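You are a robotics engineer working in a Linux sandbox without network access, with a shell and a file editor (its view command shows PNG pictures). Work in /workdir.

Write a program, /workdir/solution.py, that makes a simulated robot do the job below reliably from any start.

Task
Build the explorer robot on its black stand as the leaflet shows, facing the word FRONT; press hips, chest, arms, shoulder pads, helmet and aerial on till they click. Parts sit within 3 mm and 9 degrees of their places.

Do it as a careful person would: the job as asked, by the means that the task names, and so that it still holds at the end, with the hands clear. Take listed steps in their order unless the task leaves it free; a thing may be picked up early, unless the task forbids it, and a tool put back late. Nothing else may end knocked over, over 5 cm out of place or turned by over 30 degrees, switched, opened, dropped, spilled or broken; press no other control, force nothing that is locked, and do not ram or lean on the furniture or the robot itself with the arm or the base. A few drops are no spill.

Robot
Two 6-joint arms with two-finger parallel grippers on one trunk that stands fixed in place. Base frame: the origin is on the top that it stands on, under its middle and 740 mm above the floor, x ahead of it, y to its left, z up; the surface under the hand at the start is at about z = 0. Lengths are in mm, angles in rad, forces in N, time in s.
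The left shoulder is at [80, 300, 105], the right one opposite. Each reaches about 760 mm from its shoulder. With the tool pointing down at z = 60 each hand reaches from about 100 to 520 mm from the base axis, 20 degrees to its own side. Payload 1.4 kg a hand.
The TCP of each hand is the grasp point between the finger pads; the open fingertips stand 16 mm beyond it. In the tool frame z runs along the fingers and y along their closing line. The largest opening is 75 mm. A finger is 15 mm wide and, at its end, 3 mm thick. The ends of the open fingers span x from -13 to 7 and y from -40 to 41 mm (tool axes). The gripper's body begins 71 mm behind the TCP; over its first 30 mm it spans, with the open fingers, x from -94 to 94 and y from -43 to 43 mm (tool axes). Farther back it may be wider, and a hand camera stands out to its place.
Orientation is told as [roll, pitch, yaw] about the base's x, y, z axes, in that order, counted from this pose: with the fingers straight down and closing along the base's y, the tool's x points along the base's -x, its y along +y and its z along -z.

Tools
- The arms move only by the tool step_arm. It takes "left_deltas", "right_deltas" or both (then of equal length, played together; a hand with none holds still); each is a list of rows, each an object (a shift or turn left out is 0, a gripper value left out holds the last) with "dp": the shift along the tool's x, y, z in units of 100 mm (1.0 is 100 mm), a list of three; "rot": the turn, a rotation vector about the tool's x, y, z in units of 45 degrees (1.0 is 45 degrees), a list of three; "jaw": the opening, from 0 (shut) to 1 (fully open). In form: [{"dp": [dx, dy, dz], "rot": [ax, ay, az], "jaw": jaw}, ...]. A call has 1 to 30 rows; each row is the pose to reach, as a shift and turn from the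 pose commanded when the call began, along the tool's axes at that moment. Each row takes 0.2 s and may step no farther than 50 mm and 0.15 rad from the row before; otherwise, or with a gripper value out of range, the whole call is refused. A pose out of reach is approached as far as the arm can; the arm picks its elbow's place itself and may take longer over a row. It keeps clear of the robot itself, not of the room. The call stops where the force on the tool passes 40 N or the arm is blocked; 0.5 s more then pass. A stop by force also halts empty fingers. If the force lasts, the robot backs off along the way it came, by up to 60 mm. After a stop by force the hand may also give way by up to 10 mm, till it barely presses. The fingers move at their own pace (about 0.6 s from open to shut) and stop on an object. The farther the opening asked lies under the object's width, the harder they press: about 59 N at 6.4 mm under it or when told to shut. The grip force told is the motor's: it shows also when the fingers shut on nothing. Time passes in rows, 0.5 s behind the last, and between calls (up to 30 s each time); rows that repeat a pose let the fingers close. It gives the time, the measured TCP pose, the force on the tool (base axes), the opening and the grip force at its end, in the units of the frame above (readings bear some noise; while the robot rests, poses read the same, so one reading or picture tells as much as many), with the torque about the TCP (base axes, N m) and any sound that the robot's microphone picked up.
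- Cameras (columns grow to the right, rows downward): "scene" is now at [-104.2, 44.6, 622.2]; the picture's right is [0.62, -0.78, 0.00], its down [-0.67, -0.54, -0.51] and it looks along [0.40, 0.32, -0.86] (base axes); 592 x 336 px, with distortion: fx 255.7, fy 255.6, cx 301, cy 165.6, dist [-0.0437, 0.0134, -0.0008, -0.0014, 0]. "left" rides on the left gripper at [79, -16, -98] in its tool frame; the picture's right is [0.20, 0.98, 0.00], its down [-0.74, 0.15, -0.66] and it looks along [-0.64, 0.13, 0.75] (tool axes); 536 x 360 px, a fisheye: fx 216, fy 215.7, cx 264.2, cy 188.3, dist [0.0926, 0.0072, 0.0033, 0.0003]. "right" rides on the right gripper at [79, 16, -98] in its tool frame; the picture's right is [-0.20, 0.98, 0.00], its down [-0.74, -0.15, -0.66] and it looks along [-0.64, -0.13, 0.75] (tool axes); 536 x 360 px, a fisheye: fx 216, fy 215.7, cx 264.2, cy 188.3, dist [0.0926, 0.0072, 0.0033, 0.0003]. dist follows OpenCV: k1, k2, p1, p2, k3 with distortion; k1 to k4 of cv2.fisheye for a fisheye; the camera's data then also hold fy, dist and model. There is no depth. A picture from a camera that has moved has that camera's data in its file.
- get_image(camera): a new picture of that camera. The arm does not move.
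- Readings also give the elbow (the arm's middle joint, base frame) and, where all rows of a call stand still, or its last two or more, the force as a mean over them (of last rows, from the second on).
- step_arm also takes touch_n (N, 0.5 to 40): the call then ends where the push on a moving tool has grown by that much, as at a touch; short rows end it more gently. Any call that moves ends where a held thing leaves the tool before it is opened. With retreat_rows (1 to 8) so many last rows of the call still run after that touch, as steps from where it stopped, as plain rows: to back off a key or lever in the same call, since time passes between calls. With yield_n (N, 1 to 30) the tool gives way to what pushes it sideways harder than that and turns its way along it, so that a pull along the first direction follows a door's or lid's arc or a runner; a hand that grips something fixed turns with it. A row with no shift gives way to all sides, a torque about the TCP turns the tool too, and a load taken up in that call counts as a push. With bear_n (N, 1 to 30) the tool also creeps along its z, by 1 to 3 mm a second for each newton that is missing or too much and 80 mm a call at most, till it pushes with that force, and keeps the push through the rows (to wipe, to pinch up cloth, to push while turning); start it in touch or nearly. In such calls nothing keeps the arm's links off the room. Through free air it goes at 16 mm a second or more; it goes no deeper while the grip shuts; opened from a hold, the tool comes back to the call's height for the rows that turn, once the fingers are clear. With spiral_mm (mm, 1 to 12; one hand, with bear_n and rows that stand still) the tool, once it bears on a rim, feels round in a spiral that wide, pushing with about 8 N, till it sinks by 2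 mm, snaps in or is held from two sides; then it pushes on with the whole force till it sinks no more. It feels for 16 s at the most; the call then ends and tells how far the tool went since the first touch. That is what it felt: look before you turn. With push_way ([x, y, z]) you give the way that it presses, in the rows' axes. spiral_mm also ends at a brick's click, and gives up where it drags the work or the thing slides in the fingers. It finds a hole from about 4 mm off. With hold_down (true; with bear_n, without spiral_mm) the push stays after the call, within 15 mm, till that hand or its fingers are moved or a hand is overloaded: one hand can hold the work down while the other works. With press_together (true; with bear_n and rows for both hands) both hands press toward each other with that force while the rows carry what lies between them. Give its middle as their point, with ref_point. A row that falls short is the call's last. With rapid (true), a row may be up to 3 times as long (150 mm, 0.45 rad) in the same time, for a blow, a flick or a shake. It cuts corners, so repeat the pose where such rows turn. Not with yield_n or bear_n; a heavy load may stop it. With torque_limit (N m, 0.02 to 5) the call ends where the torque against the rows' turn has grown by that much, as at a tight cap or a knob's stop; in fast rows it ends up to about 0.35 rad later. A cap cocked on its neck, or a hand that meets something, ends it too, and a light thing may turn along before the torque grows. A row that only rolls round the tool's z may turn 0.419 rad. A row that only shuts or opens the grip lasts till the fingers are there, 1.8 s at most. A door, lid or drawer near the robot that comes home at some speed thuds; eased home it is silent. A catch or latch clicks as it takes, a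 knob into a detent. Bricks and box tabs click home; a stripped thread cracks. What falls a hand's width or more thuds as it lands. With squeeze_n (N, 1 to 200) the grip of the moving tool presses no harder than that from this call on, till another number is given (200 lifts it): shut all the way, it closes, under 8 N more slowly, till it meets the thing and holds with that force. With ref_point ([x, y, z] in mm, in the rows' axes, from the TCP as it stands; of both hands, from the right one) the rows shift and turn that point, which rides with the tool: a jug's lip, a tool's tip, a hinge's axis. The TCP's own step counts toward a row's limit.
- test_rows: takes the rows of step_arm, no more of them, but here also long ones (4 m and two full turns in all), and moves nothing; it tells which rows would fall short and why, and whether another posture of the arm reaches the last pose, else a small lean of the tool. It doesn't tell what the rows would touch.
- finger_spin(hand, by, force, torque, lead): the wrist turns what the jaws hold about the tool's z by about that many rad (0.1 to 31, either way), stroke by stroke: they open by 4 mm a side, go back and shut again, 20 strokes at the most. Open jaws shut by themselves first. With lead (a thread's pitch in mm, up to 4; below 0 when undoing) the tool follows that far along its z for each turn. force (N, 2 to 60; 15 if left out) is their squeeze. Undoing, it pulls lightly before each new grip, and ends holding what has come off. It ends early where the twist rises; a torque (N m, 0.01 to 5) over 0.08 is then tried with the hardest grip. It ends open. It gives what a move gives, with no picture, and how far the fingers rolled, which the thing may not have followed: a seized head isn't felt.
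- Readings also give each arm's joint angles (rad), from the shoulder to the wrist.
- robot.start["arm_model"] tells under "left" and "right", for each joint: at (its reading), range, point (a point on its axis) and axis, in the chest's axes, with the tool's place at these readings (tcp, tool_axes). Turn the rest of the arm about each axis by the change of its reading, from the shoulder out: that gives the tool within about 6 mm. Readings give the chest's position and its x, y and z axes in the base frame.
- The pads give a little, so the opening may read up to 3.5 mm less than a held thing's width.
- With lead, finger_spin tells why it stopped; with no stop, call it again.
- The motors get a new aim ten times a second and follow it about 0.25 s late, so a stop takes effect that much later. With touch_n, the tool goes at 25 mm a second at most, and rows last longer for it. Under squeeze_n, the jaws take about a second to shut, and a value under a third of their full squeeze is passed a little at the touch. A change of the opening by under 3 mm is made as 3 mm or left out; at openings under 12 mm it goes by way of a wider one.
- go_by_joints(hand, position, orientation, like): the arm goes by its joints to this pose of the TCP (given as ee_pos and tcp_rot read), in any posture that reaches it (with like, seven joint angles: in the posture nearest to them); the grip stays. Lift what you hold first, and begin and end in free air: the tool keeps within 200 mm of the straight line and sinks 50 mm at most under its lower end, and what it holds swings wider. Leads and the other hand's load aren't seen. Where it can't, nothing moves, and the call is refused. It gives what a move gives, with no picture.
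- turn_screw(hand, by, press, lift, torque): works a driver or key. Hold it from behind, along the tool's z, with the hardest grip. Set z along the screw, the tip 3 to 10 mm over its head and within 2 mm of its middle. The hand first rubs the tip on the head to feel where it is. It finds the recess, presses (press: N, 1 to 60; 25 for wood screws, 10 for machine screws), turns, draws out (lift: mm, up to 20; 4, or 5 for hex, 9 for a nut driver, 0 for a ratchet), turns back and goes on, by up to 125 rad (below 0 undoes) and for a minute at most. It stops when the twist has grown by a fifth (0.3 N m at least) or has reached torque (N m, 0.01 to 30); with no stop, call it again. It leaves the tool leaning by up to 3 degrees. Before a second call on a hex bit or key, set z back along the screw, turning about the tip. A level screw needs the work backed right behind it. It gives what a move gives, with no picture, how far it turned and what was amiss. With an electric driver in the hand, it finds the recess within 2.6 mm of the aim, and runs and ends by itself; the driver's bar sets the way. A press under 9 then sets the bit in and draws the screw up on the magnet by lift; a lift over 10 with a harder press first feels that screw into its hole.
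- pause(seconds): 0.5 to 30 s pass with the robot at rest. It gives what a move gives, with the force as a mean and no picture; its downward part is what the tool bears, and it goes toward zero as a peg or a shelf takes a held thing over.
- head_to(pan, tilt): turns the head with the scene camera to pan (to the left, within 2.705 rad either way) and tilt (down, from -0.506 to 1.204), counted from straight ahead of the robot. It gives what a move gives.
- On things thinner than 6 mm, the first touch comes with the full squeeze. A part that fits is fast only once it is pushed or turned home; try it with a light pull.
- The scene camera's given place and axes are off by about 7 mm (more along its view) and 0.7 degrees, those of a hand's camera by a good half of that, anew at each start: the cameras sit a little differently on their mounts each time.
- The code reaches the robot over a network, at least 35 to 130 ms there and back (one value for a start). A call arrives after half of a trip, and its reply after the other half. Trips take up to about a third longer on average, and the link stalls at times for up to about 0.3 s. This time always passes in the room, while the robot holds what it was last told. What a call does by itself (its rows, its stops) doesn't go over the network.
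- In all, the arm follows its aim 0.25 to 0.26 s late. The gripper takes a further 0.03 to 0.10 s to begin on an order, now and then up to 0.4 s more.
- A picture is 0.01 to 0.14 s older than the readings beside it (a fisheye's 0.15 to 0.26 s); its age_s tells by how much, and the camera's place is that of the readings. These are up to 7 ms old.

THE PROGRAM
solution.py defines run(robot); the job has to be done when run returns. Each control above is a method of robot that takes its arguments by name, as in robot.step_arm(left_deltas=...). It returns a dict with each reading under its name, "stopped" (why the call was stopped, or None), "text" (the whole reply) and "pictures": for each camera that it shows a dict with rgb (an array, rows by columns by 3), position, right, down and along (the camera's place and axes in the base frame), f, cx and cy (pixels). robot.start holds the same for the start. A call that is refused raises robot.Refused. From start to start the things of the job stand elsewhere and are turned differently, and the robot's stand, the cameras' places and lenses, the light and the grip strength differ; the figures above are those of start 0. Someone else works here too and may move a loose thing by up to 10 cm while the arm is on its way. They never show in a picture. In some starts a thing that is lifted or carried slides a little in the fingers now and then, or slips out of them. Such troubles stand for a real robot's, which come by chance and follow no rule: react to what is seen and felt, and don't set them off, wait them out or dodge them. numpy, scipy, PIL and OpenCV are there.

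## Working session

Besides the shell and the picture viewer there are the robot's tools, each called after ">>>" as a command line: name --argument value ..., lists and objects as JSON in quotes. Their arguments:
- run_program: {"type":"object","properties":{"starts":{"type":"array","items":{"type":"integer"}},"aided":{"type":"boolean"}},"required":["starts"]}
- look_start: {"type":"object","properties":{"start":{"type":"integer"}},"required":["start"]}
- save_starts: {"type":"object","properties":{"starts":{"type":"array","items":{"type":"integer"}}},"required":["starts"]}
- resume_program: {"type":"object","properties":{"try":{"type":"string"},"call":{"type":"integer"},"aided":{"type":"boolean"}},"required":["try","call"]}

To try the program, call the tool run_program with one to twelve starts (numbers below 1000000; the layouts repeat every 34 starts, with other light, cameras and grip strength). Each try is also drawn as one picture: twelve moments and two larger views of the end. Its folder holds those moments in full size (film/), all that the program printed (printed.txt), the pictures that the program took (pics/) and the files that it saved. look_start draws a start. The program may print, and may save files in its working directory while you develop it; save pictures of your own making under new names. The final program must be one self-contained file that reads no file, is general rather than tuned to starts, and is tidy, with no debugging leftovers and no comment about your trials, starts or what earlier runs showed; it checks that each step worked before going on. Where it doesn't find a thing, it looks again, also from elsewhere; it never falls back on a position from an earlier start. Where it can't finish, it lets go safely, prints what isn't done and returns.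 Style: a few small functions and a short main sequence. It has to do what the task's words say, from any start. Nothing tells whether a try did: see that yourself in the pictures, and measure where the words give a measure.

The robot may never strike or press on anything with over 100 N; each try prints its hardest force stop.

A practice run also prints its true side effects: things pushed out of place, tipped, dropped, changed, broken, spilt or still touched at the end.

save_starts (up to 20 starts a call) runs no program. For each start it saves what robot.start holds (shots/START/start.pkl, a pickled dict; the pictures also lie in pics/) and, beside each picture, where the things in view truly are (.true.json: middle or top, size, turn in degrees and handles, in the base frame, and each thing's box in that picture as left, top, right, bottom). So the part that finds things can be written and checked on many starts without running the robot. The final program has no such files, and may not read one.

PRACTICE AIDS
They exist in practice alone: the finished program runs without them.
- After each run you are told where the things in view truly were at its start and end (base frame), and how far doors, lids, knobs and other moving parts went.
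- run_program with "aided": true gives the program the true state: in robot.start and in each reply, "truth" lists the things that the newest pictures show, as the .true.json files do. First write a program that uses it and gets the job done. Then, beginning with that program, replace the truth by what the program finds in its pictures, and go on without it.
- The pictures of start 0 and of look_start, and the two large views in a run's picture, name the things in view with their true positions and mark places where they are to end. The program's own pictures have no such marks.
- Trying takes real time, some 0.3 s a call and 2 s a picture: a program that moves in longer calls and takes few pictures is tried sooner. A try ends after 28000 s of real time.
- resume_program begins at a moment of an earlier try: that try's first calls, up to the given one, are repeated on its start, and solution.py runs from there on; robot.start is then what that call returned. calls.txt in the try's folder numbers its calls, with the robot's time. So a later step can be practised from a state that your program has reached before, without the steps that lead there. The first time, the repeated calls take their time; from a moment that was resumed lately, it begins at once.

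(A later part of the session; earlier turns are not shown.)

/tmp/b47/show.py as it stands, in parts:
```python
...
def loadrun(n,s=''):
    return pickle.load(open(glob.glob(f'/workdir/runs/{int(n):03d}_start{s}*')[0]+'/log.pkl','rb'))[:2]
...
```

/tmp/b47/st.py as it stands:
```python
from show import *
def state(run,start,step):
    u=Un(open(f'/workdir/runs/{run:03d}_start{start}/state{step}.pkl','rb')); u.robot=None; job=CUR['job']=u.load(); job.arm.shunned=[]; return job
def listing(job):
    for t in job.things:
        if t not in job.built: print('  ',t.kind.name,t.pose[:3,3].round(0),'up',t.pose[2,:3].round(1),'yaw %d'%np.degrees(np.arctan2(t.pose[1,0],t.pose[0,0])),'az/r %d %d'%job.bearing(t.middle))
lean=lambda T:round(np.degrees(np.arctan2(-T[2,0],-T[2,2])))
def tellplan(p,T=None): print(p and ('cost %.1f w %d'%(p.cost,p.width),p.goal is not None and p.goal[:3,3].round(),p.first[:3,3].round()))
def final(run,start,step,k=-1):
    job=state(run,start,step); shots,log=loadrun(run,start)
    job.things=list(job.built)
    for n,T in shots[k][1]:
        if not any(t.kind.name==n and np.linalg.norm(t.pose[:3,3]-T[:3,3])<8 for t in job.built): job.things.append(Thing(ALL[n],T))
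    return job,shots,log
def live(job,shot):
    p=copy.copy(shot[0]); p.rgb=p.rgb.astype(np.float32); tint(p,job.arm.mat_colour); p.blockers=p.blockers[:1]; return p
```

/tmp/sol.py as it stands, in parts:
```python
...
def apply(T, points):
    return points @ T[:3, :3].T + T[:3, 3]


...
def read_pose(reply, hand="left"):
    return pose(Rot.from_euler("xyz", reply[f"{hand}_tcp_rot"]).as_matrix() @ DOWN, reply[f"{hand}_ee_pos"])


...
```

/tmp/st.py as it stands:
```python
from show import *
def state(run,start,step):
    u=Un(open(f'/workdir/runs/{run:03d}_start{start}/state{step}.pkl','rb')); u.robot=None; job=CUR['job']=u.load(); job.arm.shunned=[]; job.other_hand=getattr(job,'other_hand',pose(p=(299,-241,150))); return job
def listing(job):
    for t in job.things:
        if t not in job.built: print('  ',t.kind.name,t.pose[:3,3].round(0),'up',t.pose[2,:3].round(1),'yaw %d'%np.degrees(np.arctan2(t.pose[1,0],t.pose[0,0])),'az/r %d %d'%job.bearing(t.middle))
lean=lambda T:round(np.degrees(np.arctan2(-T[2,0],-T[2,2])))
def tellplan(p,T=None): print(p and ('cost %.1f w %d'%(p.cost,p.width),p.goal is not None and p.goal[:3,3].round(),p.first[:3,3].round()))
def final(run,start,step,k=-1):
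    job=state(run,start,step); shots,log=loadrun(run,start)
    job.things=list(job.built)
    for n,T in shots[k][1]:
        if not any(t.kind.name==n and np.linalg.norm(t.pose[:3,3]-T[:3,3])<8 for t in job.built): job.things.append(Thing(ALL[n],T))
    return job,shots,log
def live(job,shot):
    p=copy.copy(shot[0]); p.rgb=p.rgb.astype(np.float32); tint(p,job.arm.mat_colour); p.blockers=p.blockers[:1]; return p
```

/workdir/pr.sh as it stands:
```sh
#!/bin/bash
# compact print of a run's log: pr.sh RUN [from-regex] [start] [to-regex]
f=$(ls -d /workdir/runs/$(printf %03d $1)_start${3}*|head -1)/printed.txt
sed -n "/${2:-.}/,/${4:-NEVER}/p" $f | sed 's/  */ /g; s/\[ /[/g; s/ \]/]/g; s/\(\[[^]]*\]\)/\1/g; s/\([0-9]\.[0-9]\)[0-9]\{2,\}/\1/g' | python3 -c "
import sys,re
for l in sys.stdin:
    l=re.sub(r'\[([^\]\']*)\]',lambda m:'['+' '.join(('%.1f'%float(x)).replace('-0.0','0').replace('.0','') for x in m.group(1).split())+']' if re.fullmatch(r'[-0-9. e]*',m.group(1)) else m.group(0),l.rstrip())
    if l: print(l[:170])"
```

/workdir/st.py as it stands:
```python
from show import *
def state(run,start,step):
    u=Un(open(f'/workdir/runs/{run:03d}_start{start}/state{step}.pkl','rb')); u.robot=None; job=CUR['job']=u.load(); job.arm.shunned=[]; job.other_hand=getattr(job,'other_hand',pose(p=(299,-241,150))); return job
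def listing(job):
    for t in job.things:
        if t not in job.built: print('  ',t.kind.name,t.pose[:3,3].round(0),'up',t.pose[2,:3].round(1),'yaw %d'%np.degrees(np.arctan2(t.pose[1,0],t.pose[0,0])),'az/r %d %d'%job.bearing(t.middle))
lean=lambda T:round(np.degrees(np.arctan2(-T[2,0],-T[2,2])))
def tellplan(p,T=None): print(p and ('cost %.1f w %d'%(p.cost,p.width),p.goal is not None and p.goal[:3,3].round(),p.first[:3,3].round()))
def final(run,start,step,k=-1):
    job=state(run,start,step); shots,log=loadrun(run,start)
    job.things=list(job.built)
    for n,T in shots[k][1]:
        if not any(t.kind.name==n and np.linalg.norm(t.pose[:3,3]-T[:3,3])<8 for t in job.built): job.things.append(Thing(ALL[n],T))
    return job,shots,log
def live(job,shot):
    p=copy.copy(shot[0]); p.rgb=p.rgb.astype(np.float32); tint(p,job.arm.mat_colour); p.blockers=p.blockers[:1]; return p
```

>>> run_program --starts '[34,43,77,62,111]' --aided true

```text
start 34: the program ran to its end; ended at 680 s after 228 calls; force stops 0; side effects: none; picture: runs/063_start34/film.png
truly, at the start (base frame, mm): purple boot middle [432.0, 398.0, 8.0], turned -150.0 degrees; white shin middle [371.0, 360.0, 22.0], turned -132.0 degrees; grey thigh middle [486.0, 357.0, 18.0], turned 178.0 degrees; purple boot middle [256.0, 282.0, 8.0], turned -158.0 degrees; white shin middle [322.0, 179.0, 22.0], turned -136.0 degrees; grey thigh middle [411.0, 103.0, 18.0], turned -113.0 degrees; black waist middle [532.0, 445.0, 8.0], turned -150.0 degrees; blue air tank middle [335.0, 97.0, 23.0], turned -137.0 degrees; blue air tank middle [266.0, 46.0, 23.0], turned -163.0 degrees; grey backpack middle [200.0, 112.0, 11.0], turned -136.0 degrees; flag middle [236.0, -78.0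, 47.0], turned -135.0 degrees; yellow lantern middle [202.0, -21.0, 33.0], turned -135.0 degrees; white hip block middle [426.0, 515.0, 25.0], turned -114.0 degrees; purple chest middle [637.0, 381.0, 29.0], turned -147.0 degrees; white arm middle [512.0, 569.0, 38.0], turned -129.0 degrees; white arm middle [96.0, 132.0, 38.0], turned -163.0 degrees
truly, at the end (base frame, mm): purple boot middle [432.0, 398.0, 8.0], turned -150.0 degrees; white shin middle [371.0, 360.0, 22.0], turned -132.0 degrees; grey thigh middle [486.0, 357.0, 18.0], turned 178.0 degrees; purple boot middle [256.0, 282.0, 8.0], turned -158.0 degrees; white shin middle [322.0, 179.0, 22.0], turned -136.0 degrees; grey thigh middle [411.0, 103.0, 18.0], turned -113.0 degrees; black waist middle [532.0, 445.0, 8.0], turned -150.0 degrees; blue air tank middle [335.0, 97.0, 23.0], turned -137.0 degrees; blue air tank middle [266.0, 46.0, 23.0], turned -163.0 degrees; grey backpack middle [200.0, 112.0, 11.0], turned -136.0 degrees; flag middle [236.0, -78.0, 47.0], turned -135.0 degrees; yellow lantern middle [202.0, -21.0, 33.0], turned -135.0 degrees; white hip block middle [426.0, 515.0, 25.0], turned -114.0 degrees; purple chest middle [637.0, 381.0, 29.0], turned -147.0 degrees; white arm middle [512.0, 569.0, 38.0], turned -129.0 degrees; white arm middle [96.0, 132.0, 38.0], turned -163.0 degrees
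0, 1.0])]
  crept [ 0.01  0.56 -0.15]
  sunk [ 2.31  1.26 -1.87] 0.0
  pinch helmet 12.62 tilt -0.67 tip z 43.13 -4 0.0 by 126.0 miss [ 0.52 -0.88 -3.62]
found 22 missing ['helmet'] []
Traceback (most recent call last):
  File "solution.py", line 9, in run
    job.fetch(t)
    ~~~~~~~~~^^^
  File "/workdir/job.py", line 235, in fetch
    self.drag(thing)
    ~~~~~~~~~^^^^^^^
  File "/workdir/job.py", line 187, in drag
    self.inspect(thing)
    ~~~~~~~~~~~~^^^^^^^
  File "/workdir/job.py", line 151, in inspect
    raise Trouble(f"the {kind.name} is not where it was")
arm.Trouble: the helmet is not where it was
found 23 missing [] [('helmet', 815.0, 444.0, [0.0, 0.0, 1.0])]
r 750.5486251090457 [0. 0. 1.]
found 22 missing ['helmet'] []
Traceback (most recent call last):
  File "solution.py", line 9, in run
    job.fetch(t)
    ~~~~~~~~~^^^
  File "/workdir/job.py", line 235, in fetch
    self.drag(thing)
    ~~~~~~~~~^^^^^^^
  File "/workdir/job.py", line 156, in drag
    arm, thing = self.arm, self.inspect(thing)
                           ~~~~~~~~~~~~^^^^^^^
  File "/workdir/job.py", line 151, in inspect
    raise Trouble(f"the {kind.name} is not where it was")
arm.Trouble: the helmet is not where it was
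found 23 missing [] [('helmet', 814.0, 444.0, [0.0, 0.0, 1.0])]
r 750.1400375671271 [0. 0. 1.]
found 22 missing ['helmet'] []
Traceback (most recent call last):
  File "solution.py", line 9, in run
    job.fetch(t)
    ~~~~~~~~~^^^
  File "/workdir/job.py", line 235, in fetch
    self.drag(thing)
    ~~~~~~~~~^^^^^^^
  File "/workdir/job.py", line 156, in drag
    arm, thing = self.arm, self.inspect(thing)
                           ~~~~~~~~~~~~^^^^^^^
  File "/workdir/job.py", line 151, in inspect
    raise Trouble(f"the {kind.name} is not where it was")
arm.Trouble: the helmet is not where it was
found 23 missing [] [('helmet', 814.0, 444.0, [0.0, 0.0, 1.0])]
r 749.984850451835 [0. 0. 1.]
found 22 missing ['helmet'] []
Traceback (most recent call last):
  File "solution.py", line 9, in run
    job.fetch(t)
    ~~~~~~~~~^^^
  File "/workdir/job.py", line 235, in fetch
    self.drag(thing)
    ~~~~~~~~~^^^^^^^
  File "/workdir/job.py", line 156, in drag
    arm, thing = self.arm, self.inspect(thing)
                           ~~~~~~~~~~~~^^^^^^^
  File "/workdir/job.py", line 151, in inspect
    raise Trouble(f"the {kind.name} is not where it was")
arm.Trouble: the helmet is not where it was
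found 23 missing [] [('helmet', 814.0, 444.0, [0.0, 0.0, 1.0])]

start 43: the program ran to its end; ended at 482 s after 167 calls; force stops 0; side effects: none; picture: runs/063_start43/film.png
truly, at the start (base frame, mm): purple boot middle [328.0, 375.0, 8.0], turned -150.0 degrees; white shin middle [533.0, 204.0, 22.0], turned -144.0 degrees; grey thigh middle [478.0, 352.0, 18.0], turned -120.0 degrees; purple boot middle [313.0, 193.0, 8.0], turned -114.0 degrees; white shin middle [281.0, 286.0, 22.0], turned -155.0 degrees; grey thigh middle [380.0, 89.0, 18.0], turned -129.0 degrees; black waist middle [529.0, 475.0, 8.0], turned -165.0 degrees; blue air tank middle [290.0, 91.0, 23.0], turned -111.0 degrees; blue air tank middle [298.0, 47.0, 23.0], turned -165.0 degrees; grey backpack middle [259.0, 132.0, 11.0], turned -162.0 degrees; flag middle [236.0, -78.0, 47.0], turned -135.0 degrees; yellow lantern middle [202.0, -21.0, 33.0], turned -135.0 degrees; white hip block middle [376.0, 460.0, 25.0], turned -171.0 degrees; purple chest middle [645.0, 343.0, 29.0], turned -149.0 degrees; white arm middle [448.0, 500.0, 38.0], turned -133.0 degrees; white arm middle [122.0, 101.0, 38.0], turned -157.0 degrees
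truly, at the end (base frame, mm): purple boot middle [328.0, 375.0, 8.0], turned -150.0 degrees; white shin middle [533.0, 204.0, 22.0], turned -144.0 degrees; grey thigh middle [478.0, 352.0, 18.0], turned -120.0 degrees; purple boot middle [313.0, 193.0, 8.0], turned -114.0 degrees; white shin middle [281.0, 286.0, 22.0], turned -155.0 degrees; grey thigh middle [380.0, 89.0, 18.0], turned -129.0 degrees; black waist middle [529.0, 475.0, 8.0], turned -165.0 degrees; blue air tank middle [290.0, 91.0, 23.0], turned -111.0 degrees; blue air tank middle [298.0, 47.0, 23.0], turned -165.0 degrees; grey backpack middle [259.0, 132.0, 11.0], turned -162.0 degrees; flag middle [236.0, -78.0, 47.0], turned -135.0 degrees; yellow lantern middle [202.0, -21.0, 33.0], turned -135.0 degrees; white hip block middle [376.0, 460.0, 25.0], turned -171.0 degrees; purple chest middle [645.0, 343.0, 29.0], turned -149.0 degrees; white arm middle [122.0, 101.0, 38.0], turned -157.0 degrees; orange shoulder pad middle [157.0, 253.0, 8.0], turned -134.0 degrees
found 23 missing [] []
0 boot (call 26) wall 103 cpu 35
r 744.3733953596503 [-0. -0.  1.]
  STRAYS [-0.01 -0.04  0.05 -0.04  0.01 -0.01]
found 23 missing [] [('helmet', 788.0, 473.0, [-0.0, -0.0, 1.0])]
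  crept [3.1  0.2  2.07]
  sunk [ 3.79  0.93 -3.51] -0.0
  pinch helmet 12.04 tilt -0.67 tip z 43.06 -4 0.0 by 126.0 miss [ 4.    1.02 -4.51]
found 23 missing [] [('helmet', 794.0, 467.0, [-0.0, 0.0, 1.0])]
r 746.4570180262318 [-0.  0.  1.]
found 23 missing [] [('helmet', 793.0, 467.0, [-0.0, -0.0, 1.0])]
  crept [ 0.54 -0.88  0.4 ]
  sunk [ 2.16 -0.36 -2.2 ] 0.0
  pinch helmet 13.75 tilt -0.7 tip z 43.23 -4 0.0 by 56.0 miss [ 1.78 -2.28 -2.99]
found 22 missing ['helmet'] []
Traceback (most recent call last):
  File "solution.py", line 9, in run
    job.fetch(t)
    ~~~~~~~~~^^^
  File "/workdir/job.py", line 235, in fetch
    self.drag(thing)
    ~~~~~~~~~^^^^^^^
  File "/workdir/job.py", line 187, in drag
    self.inspect(thing)
    ~~~~~~~~~~~~^^^^^^^
  File "/workdir/job.py", line 151, in inspect
    raise Trouble(f"the {kind.name} is not where it was")
arm.Trouble: the helmet is not where it was
found 23 missing [] [('helmet', 805.0, 464.0, [-0.0, -0.0, 1.0])]
r 756.4252328170674 [-0. -0.  1.]
found 22 missing ['helmet'] []
Traceback (most recent call last):
  File "solution.py", line 9, in run
    job.fetch(t)
    ~~~~~~~~~^^^
  File "/workdir/job.py", line 235, in fetch
    self.drag(thing)
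    ~~~~~~~~~^^^^^^^
  File "/workdir/job.py", line 156, in drag
    arm, thing = self.arm, self.inspect(thing)
                           ~~~~~~~~~~~~^^^^^^^
  File "/workdir/job.py", line 151, in inspect
    raise Trouble(f"the {kind.name} is not where it was")
arm.Trouble: the helmet is not where it was
found 23 missing [] [('helmet', 805.0, 464.0, [-0.0, -0.0, 1.0])]
r 756.9492474140341 [-0. -0.  1.]
found 23 missing [] [('helmet', 806.0, 455.0, [-0.6, 0.6, 0.5])]
  crept [ 0.58  0.59 -1.22]
  pinch helmet 20.06 tilt -0.79 tip z 22.95 12.948181 0.0 by 126.0 miss [ 1.47  0.63 -0.74]
found 23 missing [] [('helmet', 803.0, 463.0, [-0.0, -0.0, 1.0])]
r 755.1155208062189 [-0. -0.  1.]
found 23 missing [] [('helmet', 803.0, 463.0, [0.0, 0.0, 1.0])]
  crept [1.03 1.39 2.15]
  sunk [ 1.75  2.28 -3.94] -0.0
  pinch helmet 15.76 tilt -0.71 tip z 43.41 -4 0.0 by 56.0 miss [ 2.34  0.56 -4.49]
found 23 missing [] [('helmet', 621.0, 357.0, [1.0, 0.0, 0.0])]
r 573.9050208959474 [1. 0. 0.]

start 77: the program ran to its end; ended at 300 s after 117 calls; force stops 0; side effects: none; picture: runs/063_start77/film.png
truly, at the start (base frame, mm): purple boot middle [328.0, 375.0, 8.0], turned -150.0 degrees; white shin middle [533.0, 204.0, 22.0], turned -144.0 degrees; grey thigh middle [478.0, 352.0, 18.0], turned -120.0 degrees; purple boot middle [313.0, 193.0, 8.0], turned -114.0 degrees; white shin middle [281.0, 286.0, 22.0], turned -155.0 degrees; grey thigh middle [380.0, 89.0, 18.0], turned -129.0 degrees; black waist middle [529.0, 475.0, 8.0], turned -165.0 degrees; blue air tank middle [290.0, 91.0, 23.0], turned -111.0 degrees; blue air tank middle [298.0, 47.0, 23.0], turned -165.0 degrees; grey backpack middle [259.0, 132.0, 11.0], turned -162.0 degrees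; flag middle [236.0, -78.0, 47.0], turned -135.0 degrees; yellow lantern middle [202.0, -21.0, 33.0], turned -135.0 degrees; white hip block middle [376.0, 460.0, 25.0], turned -171.0 degrees; purple chest middle [645.0, 343.0, 29.0], turned -149.0 degrees; white arm middle [448.0, 500.0, 38.0], turned -133.0 degrees; white arm middle [122.0, 101.0, 38.0], turned -157.0 degrees
truly, at the end (base frame, mm): purple boot middle [328.0, 375.0, 8.0], turned -150.0 degrees; white shin middle [533.0, 204.0, 22.0], turned -144.0 degrees; grey thigh middle [478.0, 352.0, 18.0], turned -120.0 degrees; purple boot middle [313.0, 193.0, 8.0], turned -114.0 degrees; white shin middle [281.0, 286.0, 22.0], turned -155.0 degrees; grey thigh middle [380.0, 89.0, 18.0], turned -129.0 degrees; black waist middle [529.0, 475.0, 8.0], turned -165.0 degrees; blue air tank middle [290.0, 91.0, 23.0], turned -111.0 degrees; blue air tank middle [298.0, 47.0, 23.0], turned -165.0 degrees; grey backpack middle [259.0, 132.0, 11.0], turned -162.0 degrees; flag middle [236.0, -78.0, 47.0], turned -135.0 degrees; yellow lantern middle [202.0, -21.0, 33.0], turned -135.0 degrees; white hip block middle [376.0, 460.0, 25.0], turned -171.0 degrees; white arm middle [448.0, 500.0, 38.0], turned -133.0 degrees; white arm middle [122.0, 101.0, 38.0], turned -157.0 degrees; orange shoulder pad middle [157.0, 253.0, 8.0], turned -134.0 degrees
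found 23 missing [] []
0 boot (call 26) wall 103 cpu 35
r 743.9120880373165 [-0. -0.  1.]
found 23 missing [] [('helmet', 783.0, 466.0, [-0.0, 0.0, 1.0])]
  crept [-0.76 -1.96 -1.94]
  sunk [ 0.69 -1.41 -3.04] -0.0
  pinch helmet 12.17 tilt -0.63 tip z 42.8 -4 6.1 by 126.0 miss [ 0.83 -3.41 -2.72]
  carried 0.0 41.7 [118.27  46.69  13.63]
found 23 missing [] [('helmet', 800.0, 457.0, [-0.0, -0.0, 1.0])]
r 756.2388686035813 [-0. -0.  1.]
found 23 missing [] [('helmet', 799.0, 456.0, [-0.0, -0.0, 1.0])]
  crept [ 0.41 -1.03 -2.06]
  sunk [ 2.1  -0.04 -3.49] 0.0
  pinch helmet 12.71 tilt -0.71 tip z 43.41 -4 0.0 by 56.0 miss [ 1.42 -2.43 -7.15]
found 23 missing [] [('helmet', 816.0, 450.0, [-0.0, 0.0, 1.0])]
r 771.3450480166897 [-0.  0.  1.]
  plan 0.7034312 w 38 lean 32.0
  other rest 0.16 0.16 [-0.  0.  1.]
  seen chest 0.16 [-0.57 -0.02 -0.   -0.   -0.   -0.07]
   short [ 0.79  1.41 -1.26]
   short [ 0.31  1.81 -1.22]
  gripped -0.9 share 0.3 in hand [ 0.95 -0.1   1.65 -0.94  0.18 -1.47]
  H 0.29 315.6
  other rest 0.14 0.14 [0. 0. 1.]
  seen chest 0.14 [ 3.47 -2.2  -0.   -0.   -0.    1.46]
r 771.500083746388 [-0.  0.  1.]
found 22 missing ['helmet'] []
Traceback (most recent call last):
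  File "solution.py", line 9, in run
    job.fetch(t)
    ~~~~~~~~~^^^
  File "/workdir/job.py", line 235, in fetch
    self.drag(thing)
    ~~~~~~~~~^^^^^^^
  File "/workdir/job.py", line 156, in drag
    arm, thing = self.arm, self.inspect(thing)
                           ~~~~~~~~~~~~^^^^^^^
  File "/workdir/job.py", line 151, in inspect
    raise Trouble(f"the {kind.name} is not where it was")
arm.Trouble: the helmet is not where it was
found 23 missing [] [('helmet', 819.0, 451.0, [0.0, -0.0, 1.0])]
r 774.2766822038074 [ 0. -0.  1.]
r 774.2766822038074 [ 0. -0.  1.]

start 62: the program ran to its end; ended at 113 s after 49 calls; force stops 0; side effects: none; picture: runs/063_start62/film.png
truly, at the start (base frame, mm): purple boot middle [486.0, 421.0, 8.0], turned -103.0 degrees; white shin middle [389.0, 338.0, 22.0], turned -122.0 degrees; grey thigh middle [526.0, 216.0, 18.0], turned -119.0 degrees; purple boot middle [231.0, 315.0, 8.0], turned -130.0 degrees; white shin middle [301.0, 277.0, 22.0], turned -151.0 degrees; grey thigh middle [477.0, 137.0, 18.0], turned -111.0 degrees; black waist middle [547.0, 474.0, 8.0], turned -139.0 degrees; blue air tank middle [374.0, 97.0, 23.0], turned -167.0 degrees; blue air tank middle [361.0, -38.0, 23.0], turned -161.0 degrees; grey backpack middle [255.0, 70.0, 11.0], turned -161.0 degrees; flag middle [236.0, -78.0, 47.0], turned -135.0 degrees; yellow lantern middle [202.0, -21.0, 33.0], turned -135.0 degrees; white hip block middle [617.0, 467.0, 25.0], turned -134.0 degrees; purple chest middle [652.0, 331.0, 29.0], turned -131.0 degrees; white arm middle [555.0, 569.0, 38.0], turned -126.0 degrees; white arm middle [146.0, 249.0, 38.0], turned -165.0 degrees
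truly, at the end (base frame, mm): purple boot middle [486.0, 421.0, 8.0], turned -103.0 degrees; white shin middle [389.0, 338.0, 22.0], turned -122.0 degrees; grey thigh middle [526.0, 216.0, 18.0], turned -119.0 degrees; purple boot middle [231.0, 315.0, 8.0], turned -130.0 degrees; white shin middle [301.0, 277.0, 22.0], turned -151.0 degrees; grey thigh middle [477.0, 137.0, 18.0], turned -111.0 degrees; black waist middle [547.0, 474.0, 8.0], turned -139.0 degrees; blue air tank middle [374.0, 97.0, 23.0], turned -167.0 degrees; blue air tank middle [361.0, -38.0, 23.0], turned -161.0 degrees; grey backpack middle [255.0, 70.0, 11.0], turned -161.0 degrees; flag middle [236.0, -78.0, 47.0], turned -135.0 degrees; yellow lantern middle [202.0, -21.0, 33.0], turned -135.0 degrees; white hip block middle [610.0, 460.0, 25.0], turned -130.0 degrees; purple chest middle [652.0, 331.0, 29.0], turned -131.0 degrees; white arm middle [555.0, 569.0, 38.0], turned -126.0 degrees; white arm middle [146.0, 249.0, 38.0], turned -165.0 degrees
found 23 missing [] []
0 boot (call 26) wall 103 cpu 35
r 712.5050413376207 [0. 0. 1.]
found 23 missing [] [('helmet', 744.0, 525.0, [0.0, -0.0, 1.0])]
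  crept [ 0.82 -1.24 -0.67]
  sunk [ 1.4  -0.67 -4.  ] -0.0
  pinch helmet 8.1 tilt -0.32 tip z 40.19 -4 6.1 by 112.0 miss [ 1.83 -1.02 -2.41]
  carried 5.8 13.9 [ 0.33  3.   -1.53]
found 23 missing [] [('helmet', 652.0, 479.0, [-0.0, -0.0, 1.0])]
r 608.9396273148297 [-0. -0.  1.]

start 111: the program ran to its end; ended at 175 s after 72 calls; force stops 0; side effects: none; picture: runs/063_start111/film.png
truly, at the start (base frame, mm): purple boot middle [328.0, 375.0, 8.0], turned -150.0 degrees; white shin middle [533.0, 204.0, 22.0], turned -144.0 degrees; grey thigh middle [478.0, 352.0, 18.0], turned -120.0 degrees; purple boot middle [313.0, 193.0, 8.0], turned -114.0 degrees; white shin middle [281.0, 286.0, 22.0], turned -155.0 degrees; grey thigh middle [380.0, 89.0, 18.0], turned -129.0 degrees; black waist middle [529.0, 475.0, 8.0], turned -165.0 degrees; blue air tank middle [290.0, 91.0, 23.0], turned -111.0 degrees; blue air tank middle [298.0, 47.0, 23.0], turned -165.0 degrees; grey backpack middle [259.0, 132.0, 11.0], turned -162.0 degrees; flag middle [236.0, -78.0, 47.0], turned -135.0 degrees; yellow lantern middle [202.0, -21.0, 33.0], turned -135.0 degrees; white hip block middle [376.0, 460.0, 25.0], turned -171.0 degrees; purple chest middle [645.0, 343.0, 29.0], turned -149.0 degrees; white arm middle [448.0, 500.0, 38.0], turned -133.0 degrees; white arm middle [122.0, 101.0, 38.0], turned -157.0 degrees
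truly, at the end (base frame, mm): purple boot middle [328.0, 375.0, 8.0], turned -150.0 degrees; white shin middle [533.0, 204.0, 22.0], turned -144.0 degrees; grey thigh middle [478.0, 352.0, 18.0], turned -120.0 degrees; purple boot middle [313.0, 193.0, 8.0], turned -114.0 degrees; white shin middle [281.0, 286.0, 22.0], turned -155.0 degrees; grey thigh middle [380.0, 89.0, 18.0], turned -129.0 degrees; black waist middle [529.0, 475.0, 8.0], turned -165.0 degrees; blue air tank middle [290.0, 91.0, 23.0], turned -111.0 degrees; blue air tank middle [298.0, 47.0, 23.0], turned -165.0 degrees; grey backpack middle [259.0, 132.0, 11.0], turned -162.0 degrees; flag middle [236.0, -78.0, 47.0], turned -135.0 degrees; yellow lantern middle [202.0, -21.0, 33.0], turned -135.0 degrees; white hip block middle [376.0, 460.0, 25.0], turned -171.0 degrees; purple chest middle [645.0, 343.0, 29.0], turned -149.0 degrees; white arm middle [448.0, 500.0, 38.0], turned -133.0 degrees; white arm middle [122.0, 101.0, 38.0], turned -157.0 degrees
found 23 missing [] []
0 boot (call 26) wall 103 cpu 36
r 744.3487490226868 [-0. -0.  1.]
found 23 missing [] [('helmet', 783.0, 474.0, [-0.0, -0.0, 1.0])]
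  crept [0.46 1.8  1.06]
  sunk [ 0.9   2.07 -2.98] -0.0
  pinch helmet 12.02 tilt -0.63 tip z 42.8 -4 6.0 by 70.0 miss [ 0.82  0.41 -3.15]
  carried 0.0 0.0 [-1.46  1.79  2.75]
  gone? helmet 1058.95
found 23 missing [] [('helmet', 756.0, 453.0, [-0.0, -0.0, 1.0])]
r 710.717815696377 [-0. -0.  1.]
found 23 missing [] [('helmet', 755.0, 453.0, [-0.0, -0.0, 1.0])]
  crept [-0.24  0.22 -0.71]
  sunk [ 0.44  0.34 -3.12] -0.0
  pinch helmet 8.4 tilt 0.18 tip z 38.88 -4 7.4 by 126.0 miss [ 0.91 -1.25 -0.97]
  carried 7.2 26.2 [ 0.16 -1.29 -1.24]
found 23 missing [] [('helmet', 635.0, 428.0, [-0.0, -0.0, 1.0])]
r 587.6989259673394 [-0. -0.  1.]
```

```bash
cd /workdir; ./pr.sh 63 "." 34 | grep -vE "^ *(File|self|job|~|raise|arm,|Trace)" | head -24; export OMP_NUM_THREADS=1; python3 - <<'EOF'
from st import *
for s in (34,43):
    shots,log=loadrun(63,s)
    print([(i,x[4],round(x[0].width)) for i,x in enumerate(shots)][:16])
    for k in range(26,62):
        n,kw,r=log[k]
        if n=='step_arm' and r['left_ee_pos'][2]<75 and r['left_width']<20: print(k,len(kw['left_deltas']),round(kw['left_deltas'][-1]['jaw']*75),kw.get('squeeze_n',''),np.delete(r['left_joint angles'],2),apply(read_pose(r),FINGERTIP).round(1),r['left_width'],r['left_wrist_force'],r['stopped'] and r['stopped'][:50])
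EOF
cat show.py | head -40
```

```text
found 23 missing [] []
0 boot (call 26) wall 102 cpu 35
r 724.5 [0 0 1]
found 23 missing [] [('helmet', 780.0, 473.0, [0.0, 0.0, 1.0])]
 crept [1.7 -0.2 -1.5]
 sunk [3.4 0.4 -2.1] -0.0
 pinch helmet 10.94 tilt -0.57 tip z 42.14 -4 0.0 by 126.0 miss [2 -1.8 -6.8]
 gone? helmet 674.09
 gone? helmet 825.21
found 23 missing [] [('helmet', 811.0, 451.0, [0.0, -0.0, 1.0])]
r 748.8 [0 0 1]
 STRAYS [0 0 0.1 0 0 0]
found 22 missing ['helmet'] []
arm.Trouble: the helmet is not where it was
found 23 missing [] [('helmet', 812.0, 451.0, [0.0, -0.0, 1.0])]
r 751.2 [0 0 1]
found 23 missing [] [('helmet', 811.0, 451.0, [0.0, 0.0, 1.0])]
 crept [0 0.6 -0.1]
 sunk [2.3 1.3 -1.9] 0.0
 pinch helmet 12.62 tilt -0.67 tip z 43.13 -4 0.0 by 126.0 miss [0.5 -0.9 -3.6]
found 22 missing ['helmet'] []
arm.Trouble: the helmet is not where it was
found 23 missing [] [('helmet', 815.0, 444.0, [0.0, 0.0, 1.0])]
r 750.5 [0 0 1]
[(0, 28, 75), (1, 30, 75), (2, 32, 16), (3, 38, 16), (4, 43, 75), (5, 45, 75), (6, 49, 75), (7, 51, 75), (8, 54, 75), (9, 56, 75), (10, 58, 75), (11, 60, 40), (12, 62, 75), (13, 64, 75), (14, 66, 40), (15, 68, 75)]
30 20 16  [-0.209  0.993  0.998  0.052  2.009  0.846] [735.1 491.3  61.8] 16.5 [-0.3, -0.1, 1.1] None
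32 10 16  [-0.23   1.203  0.625  0.19   1.99   0.831] [764.5 509.2  58.9] 16.5 [-3.9, -0.4, 0.0] None
33 3 16  [-0.232  1.208  0.621  0.192  1.99   0.831] [763.8 511.2  57.6] 16.5 [-2.8, -0.6, 1.0] None
34 3 16  [-0.234  1.222  0.613  0.19   1.99   0.831] [764.4 512.   51.9] 16.5 [-4.2, -1.6, 0.3] None
35 3 16  [-0.234  1.227  0.602  0.19   1.988  0.827] [765.3 512.2  51.5] 16.5 [0.8, -0.9, 1.6] None
36 3 16  [-0.234  1.232  0.597  0.188  1.99   0.827] [766.  512.7  51.4] 16.2 [-0.4, -0.4, 1.8] None
38 10 0 5 [-0.236  1.248  0.581  0.192  1.99   0.827] [766.6 513.7  46.5] 0.0 [0.4, 0.3, 2.1] None
39 2 16 200 [-0.236  1.248  0.593  0.188  1.991  0.829] [765.3 514.1  42.2] 15.9 [0.1, -0.3, -0.1] None
[(0, 28, 75), (1, 32, 75), (2, 34, 16), (3, 43, 16), (4, 48, 75), (5, 50, 75), (6, 52, 75), (7, 54, 75), (8, 56, 16), (9, 63, 16), (10, 68, 75), (11, 70, 75), (12, 72, 75), (13, 74, 75), (14, 76, 75), (15, 78, 6)]
32 24 16  [-0.127  1.026  1.049 -0.155  2.046  0.986] [765.8 440.1  66. ] 16.1 [-0.9, 0.3, -0.1] None
34 8 16  [-0.152  1.229  0.695 -0.031  2.026  0.977] [795.9 459.3  62.4] 16.1 [-2.8, -1.3, 0.5] None
35 3 16  [-0.152  1.237  0.682 -0.028  2.026  0.976] [796.5 459.8  59.7] 16.1 [-4.7, -0.4, 0.4] None
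36 3 16  [-0.154  1.239  0.682 -0.026  2.026  0.976] [796.6 460.5  59.1] 16.1 [-2.7, -0.1, 0.1] None
37 3 16  [-0.154  1.25   0.665 -0.023  2.026  0.976] [797.4 461.   58.2] 16.1 [-4.1, -0.3, 0.7] None
38 3 16  [-0.154  1.251  0.663 -0.023  2.026  0.976] [797.6 461.1  58. ] 16.1 [-1.1, 0.4, 0.9] None
39 3 16  [-0.155  1.253  0.679 -0.042  2.028  0.976] [797.5 461.6  53.6] 15.9 [-0.5, -0.4, 0.8] None
40 3 16  [-0.154  1.258  0.675 -0.044  2.028  0.977] [797.8 461.5  52.6] 15.9 [-4.0, -0.2, 1.8] None
41 3 16  [-0.154  1.262  0.67  -0.044  2.028  0.977] [798.3 461.8  52.4] 15.9 [-2.6, -0.6, 2.6] None
43 10 0 5 [-0.155  1.269  0.663 -0.045  2.03   0.977] [798.6 463.   50.3] 0.0 [-2.2, -0.4, 2.5] None
44 2 16 200 [-0.155  1.269  0.661 -0.054  2.03   0.977] [799.6 463.1  53. ] 15.9 [-1.6, -0.3, 1.2] None
45 9 16  [-0.129  1.04   1.08  -0.232  2.054  0.986] [767.  442.6  59. ] 16.1 [3.1, 0.0, -1.5] None
54 23 16  [-0.148  1.016  1.096 -0.218  1.939  0.986] [768.2 436.7  65.2] 15.9 [0.5, -0.5, 0.2] None
56 9 16  [-0.169  1.22   0.723 -0.065  1.92   0.981] [800.3 453.2  61.5] 15.9 [-4.1, -1.3, 0.0] None
57 3 16  [-0.169  1.236  0.703 -0.056  1.92   0.981] [801.3 453.4  56.7] 15.9 [-3.6, -0.5, 0.7] None
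58 3 16  [-0.169  1.241  0.702 -0.058  1.92   0.981] [801.1 453.5  53.7] 15.6 [-4.4, -0.8, 0.8] None
59 3 16  [-0.169  1.255  0.681 -0.058  1.92   0.981] [803.2 453.9  53.4] 15.6 [-2.5, -0.7, 0.6] None
60 3 16  [-0.169  1.255  0.679 -0.054  1.918  0.981] [803.1 453.9  53.9] 15.6 [-2.4, 0.0, -0.4] None
61 3 16  [-0.169  1.253  0.681 -0.054  1.918  0.981] [803.  453.9  54.2] 15.6 [-3.8, -1.1, -0.1] None
from devrun import *
from look import virt
from mont import *
import glob
def loadrun(n,s=''):
    return pickle.load(open(glob.glob(f'/workdir/runs/{int(n):03d}_start{s}*')[0]+'/log.pkl','rb'))[:2]
def overlay(shot,k=2):
    p,things,held,in_hand,idx=shot[:5]
    im=up(p.rgb[:,:,::-1].copy(),k); p=copy.copy(p); p.rgb=p.rgb.astype(np.float32)
    L=[(ALL[n].shape,T) for n,T in things if n!=held and n in ALL]
    if held: L.append((ALL[held].shape,p.tool@in_hand))
    p.blockers=p.blockers[:1]
    for s,T in L:
        if np.linalg.norm(T[:3,3]-p.pose[:3,3])>330 or not p.shows(p.project(apply(T,s.middle)),-40): continue
        for u in Outline(s,T,p,[o for o in L if o[1] is not T],3).uv: cv2.circle(im,(int((u[0]+.5)*k*8-4),int((u[1]+.5)*k*8-4)),6,(0,255,255),-1,cv2.LINE_AA,3)
    return im
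if __name__=='__main__':
    shots,log=loadrun(*sys.argv[1].split(':'))
    ims=[overlay(shots[int(i)])[80:640,236:836] for i in sys.argv[2:]]
    print(len(shots)); mont(ims,min(3,len(ims)))
```

```bash
cd /workdir && cp devsol.py solution.py && wc -l kin.py cam.py calib.py shapes.py fit.py parts.py scene.py arm.py plan.py bench.py planner.py job.py devrun.py && cat devsol.py && cat build.py
```

```text
   146 kin.py
   109 cam.py
    89 calib.py
   113 shapes.py
   121 fit.py
   138 parts.py
   216 scene.py
   237 arm.py
   115 plan.py
   168 bench.py
   272 planner.py
   517 job.py
    66 devrun.py
  2307 total
import sys; sys.path.insert(0,'/workdir')
from devrun import *
def run(robot): drive(robot)
"""Joins the modules into one file without the development notes."""
import ast, re, sys
out=[]
for name in 'kin cam calib shapes fit parts scene arm plan bench planner job'.split():
    text=open(f'/workdir/{name}.py').read(); lines=text.split('\n'); drop=set()
    for node in ast.walk(ast.parse(text)):
        seg=lambda n: ast.get_source_segment(text,n)
        if (isinstance(node,ast.ImportFrom) and node.names[0].name=='*' or isinstance(node,ast.FunctionDef) and node.name=='note'
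            or isinstance(node,ast.Expr) and seg(node).startswith('note(') or isinstance(node,ast.If) and seg(node.test)=='DEBUG'
            or isinstance(node,ast.Assign) and seg(node).startswith('DEBUG')):
            drop|=set(range(node.lineno-1,node.end_lineno))
    out.append('\n'.join(l for i,l in enumerate(lines) if i not in drop).strip('\n'))
text='\n\n\n'.join(out)+'\n'
text=re.sub(r'\n{2,}(?=(def |class |@|# ---))','\n\n\n',text)
text=re.sub(r'\n{4,}','\n\n\n',text)
compile(text,'solution.py','exec')
open(sys.argv[1] if len(sys.argv)>1 else '/workdir/solution.py','w').write(text)
print(text.count('\n'),'lines')
```

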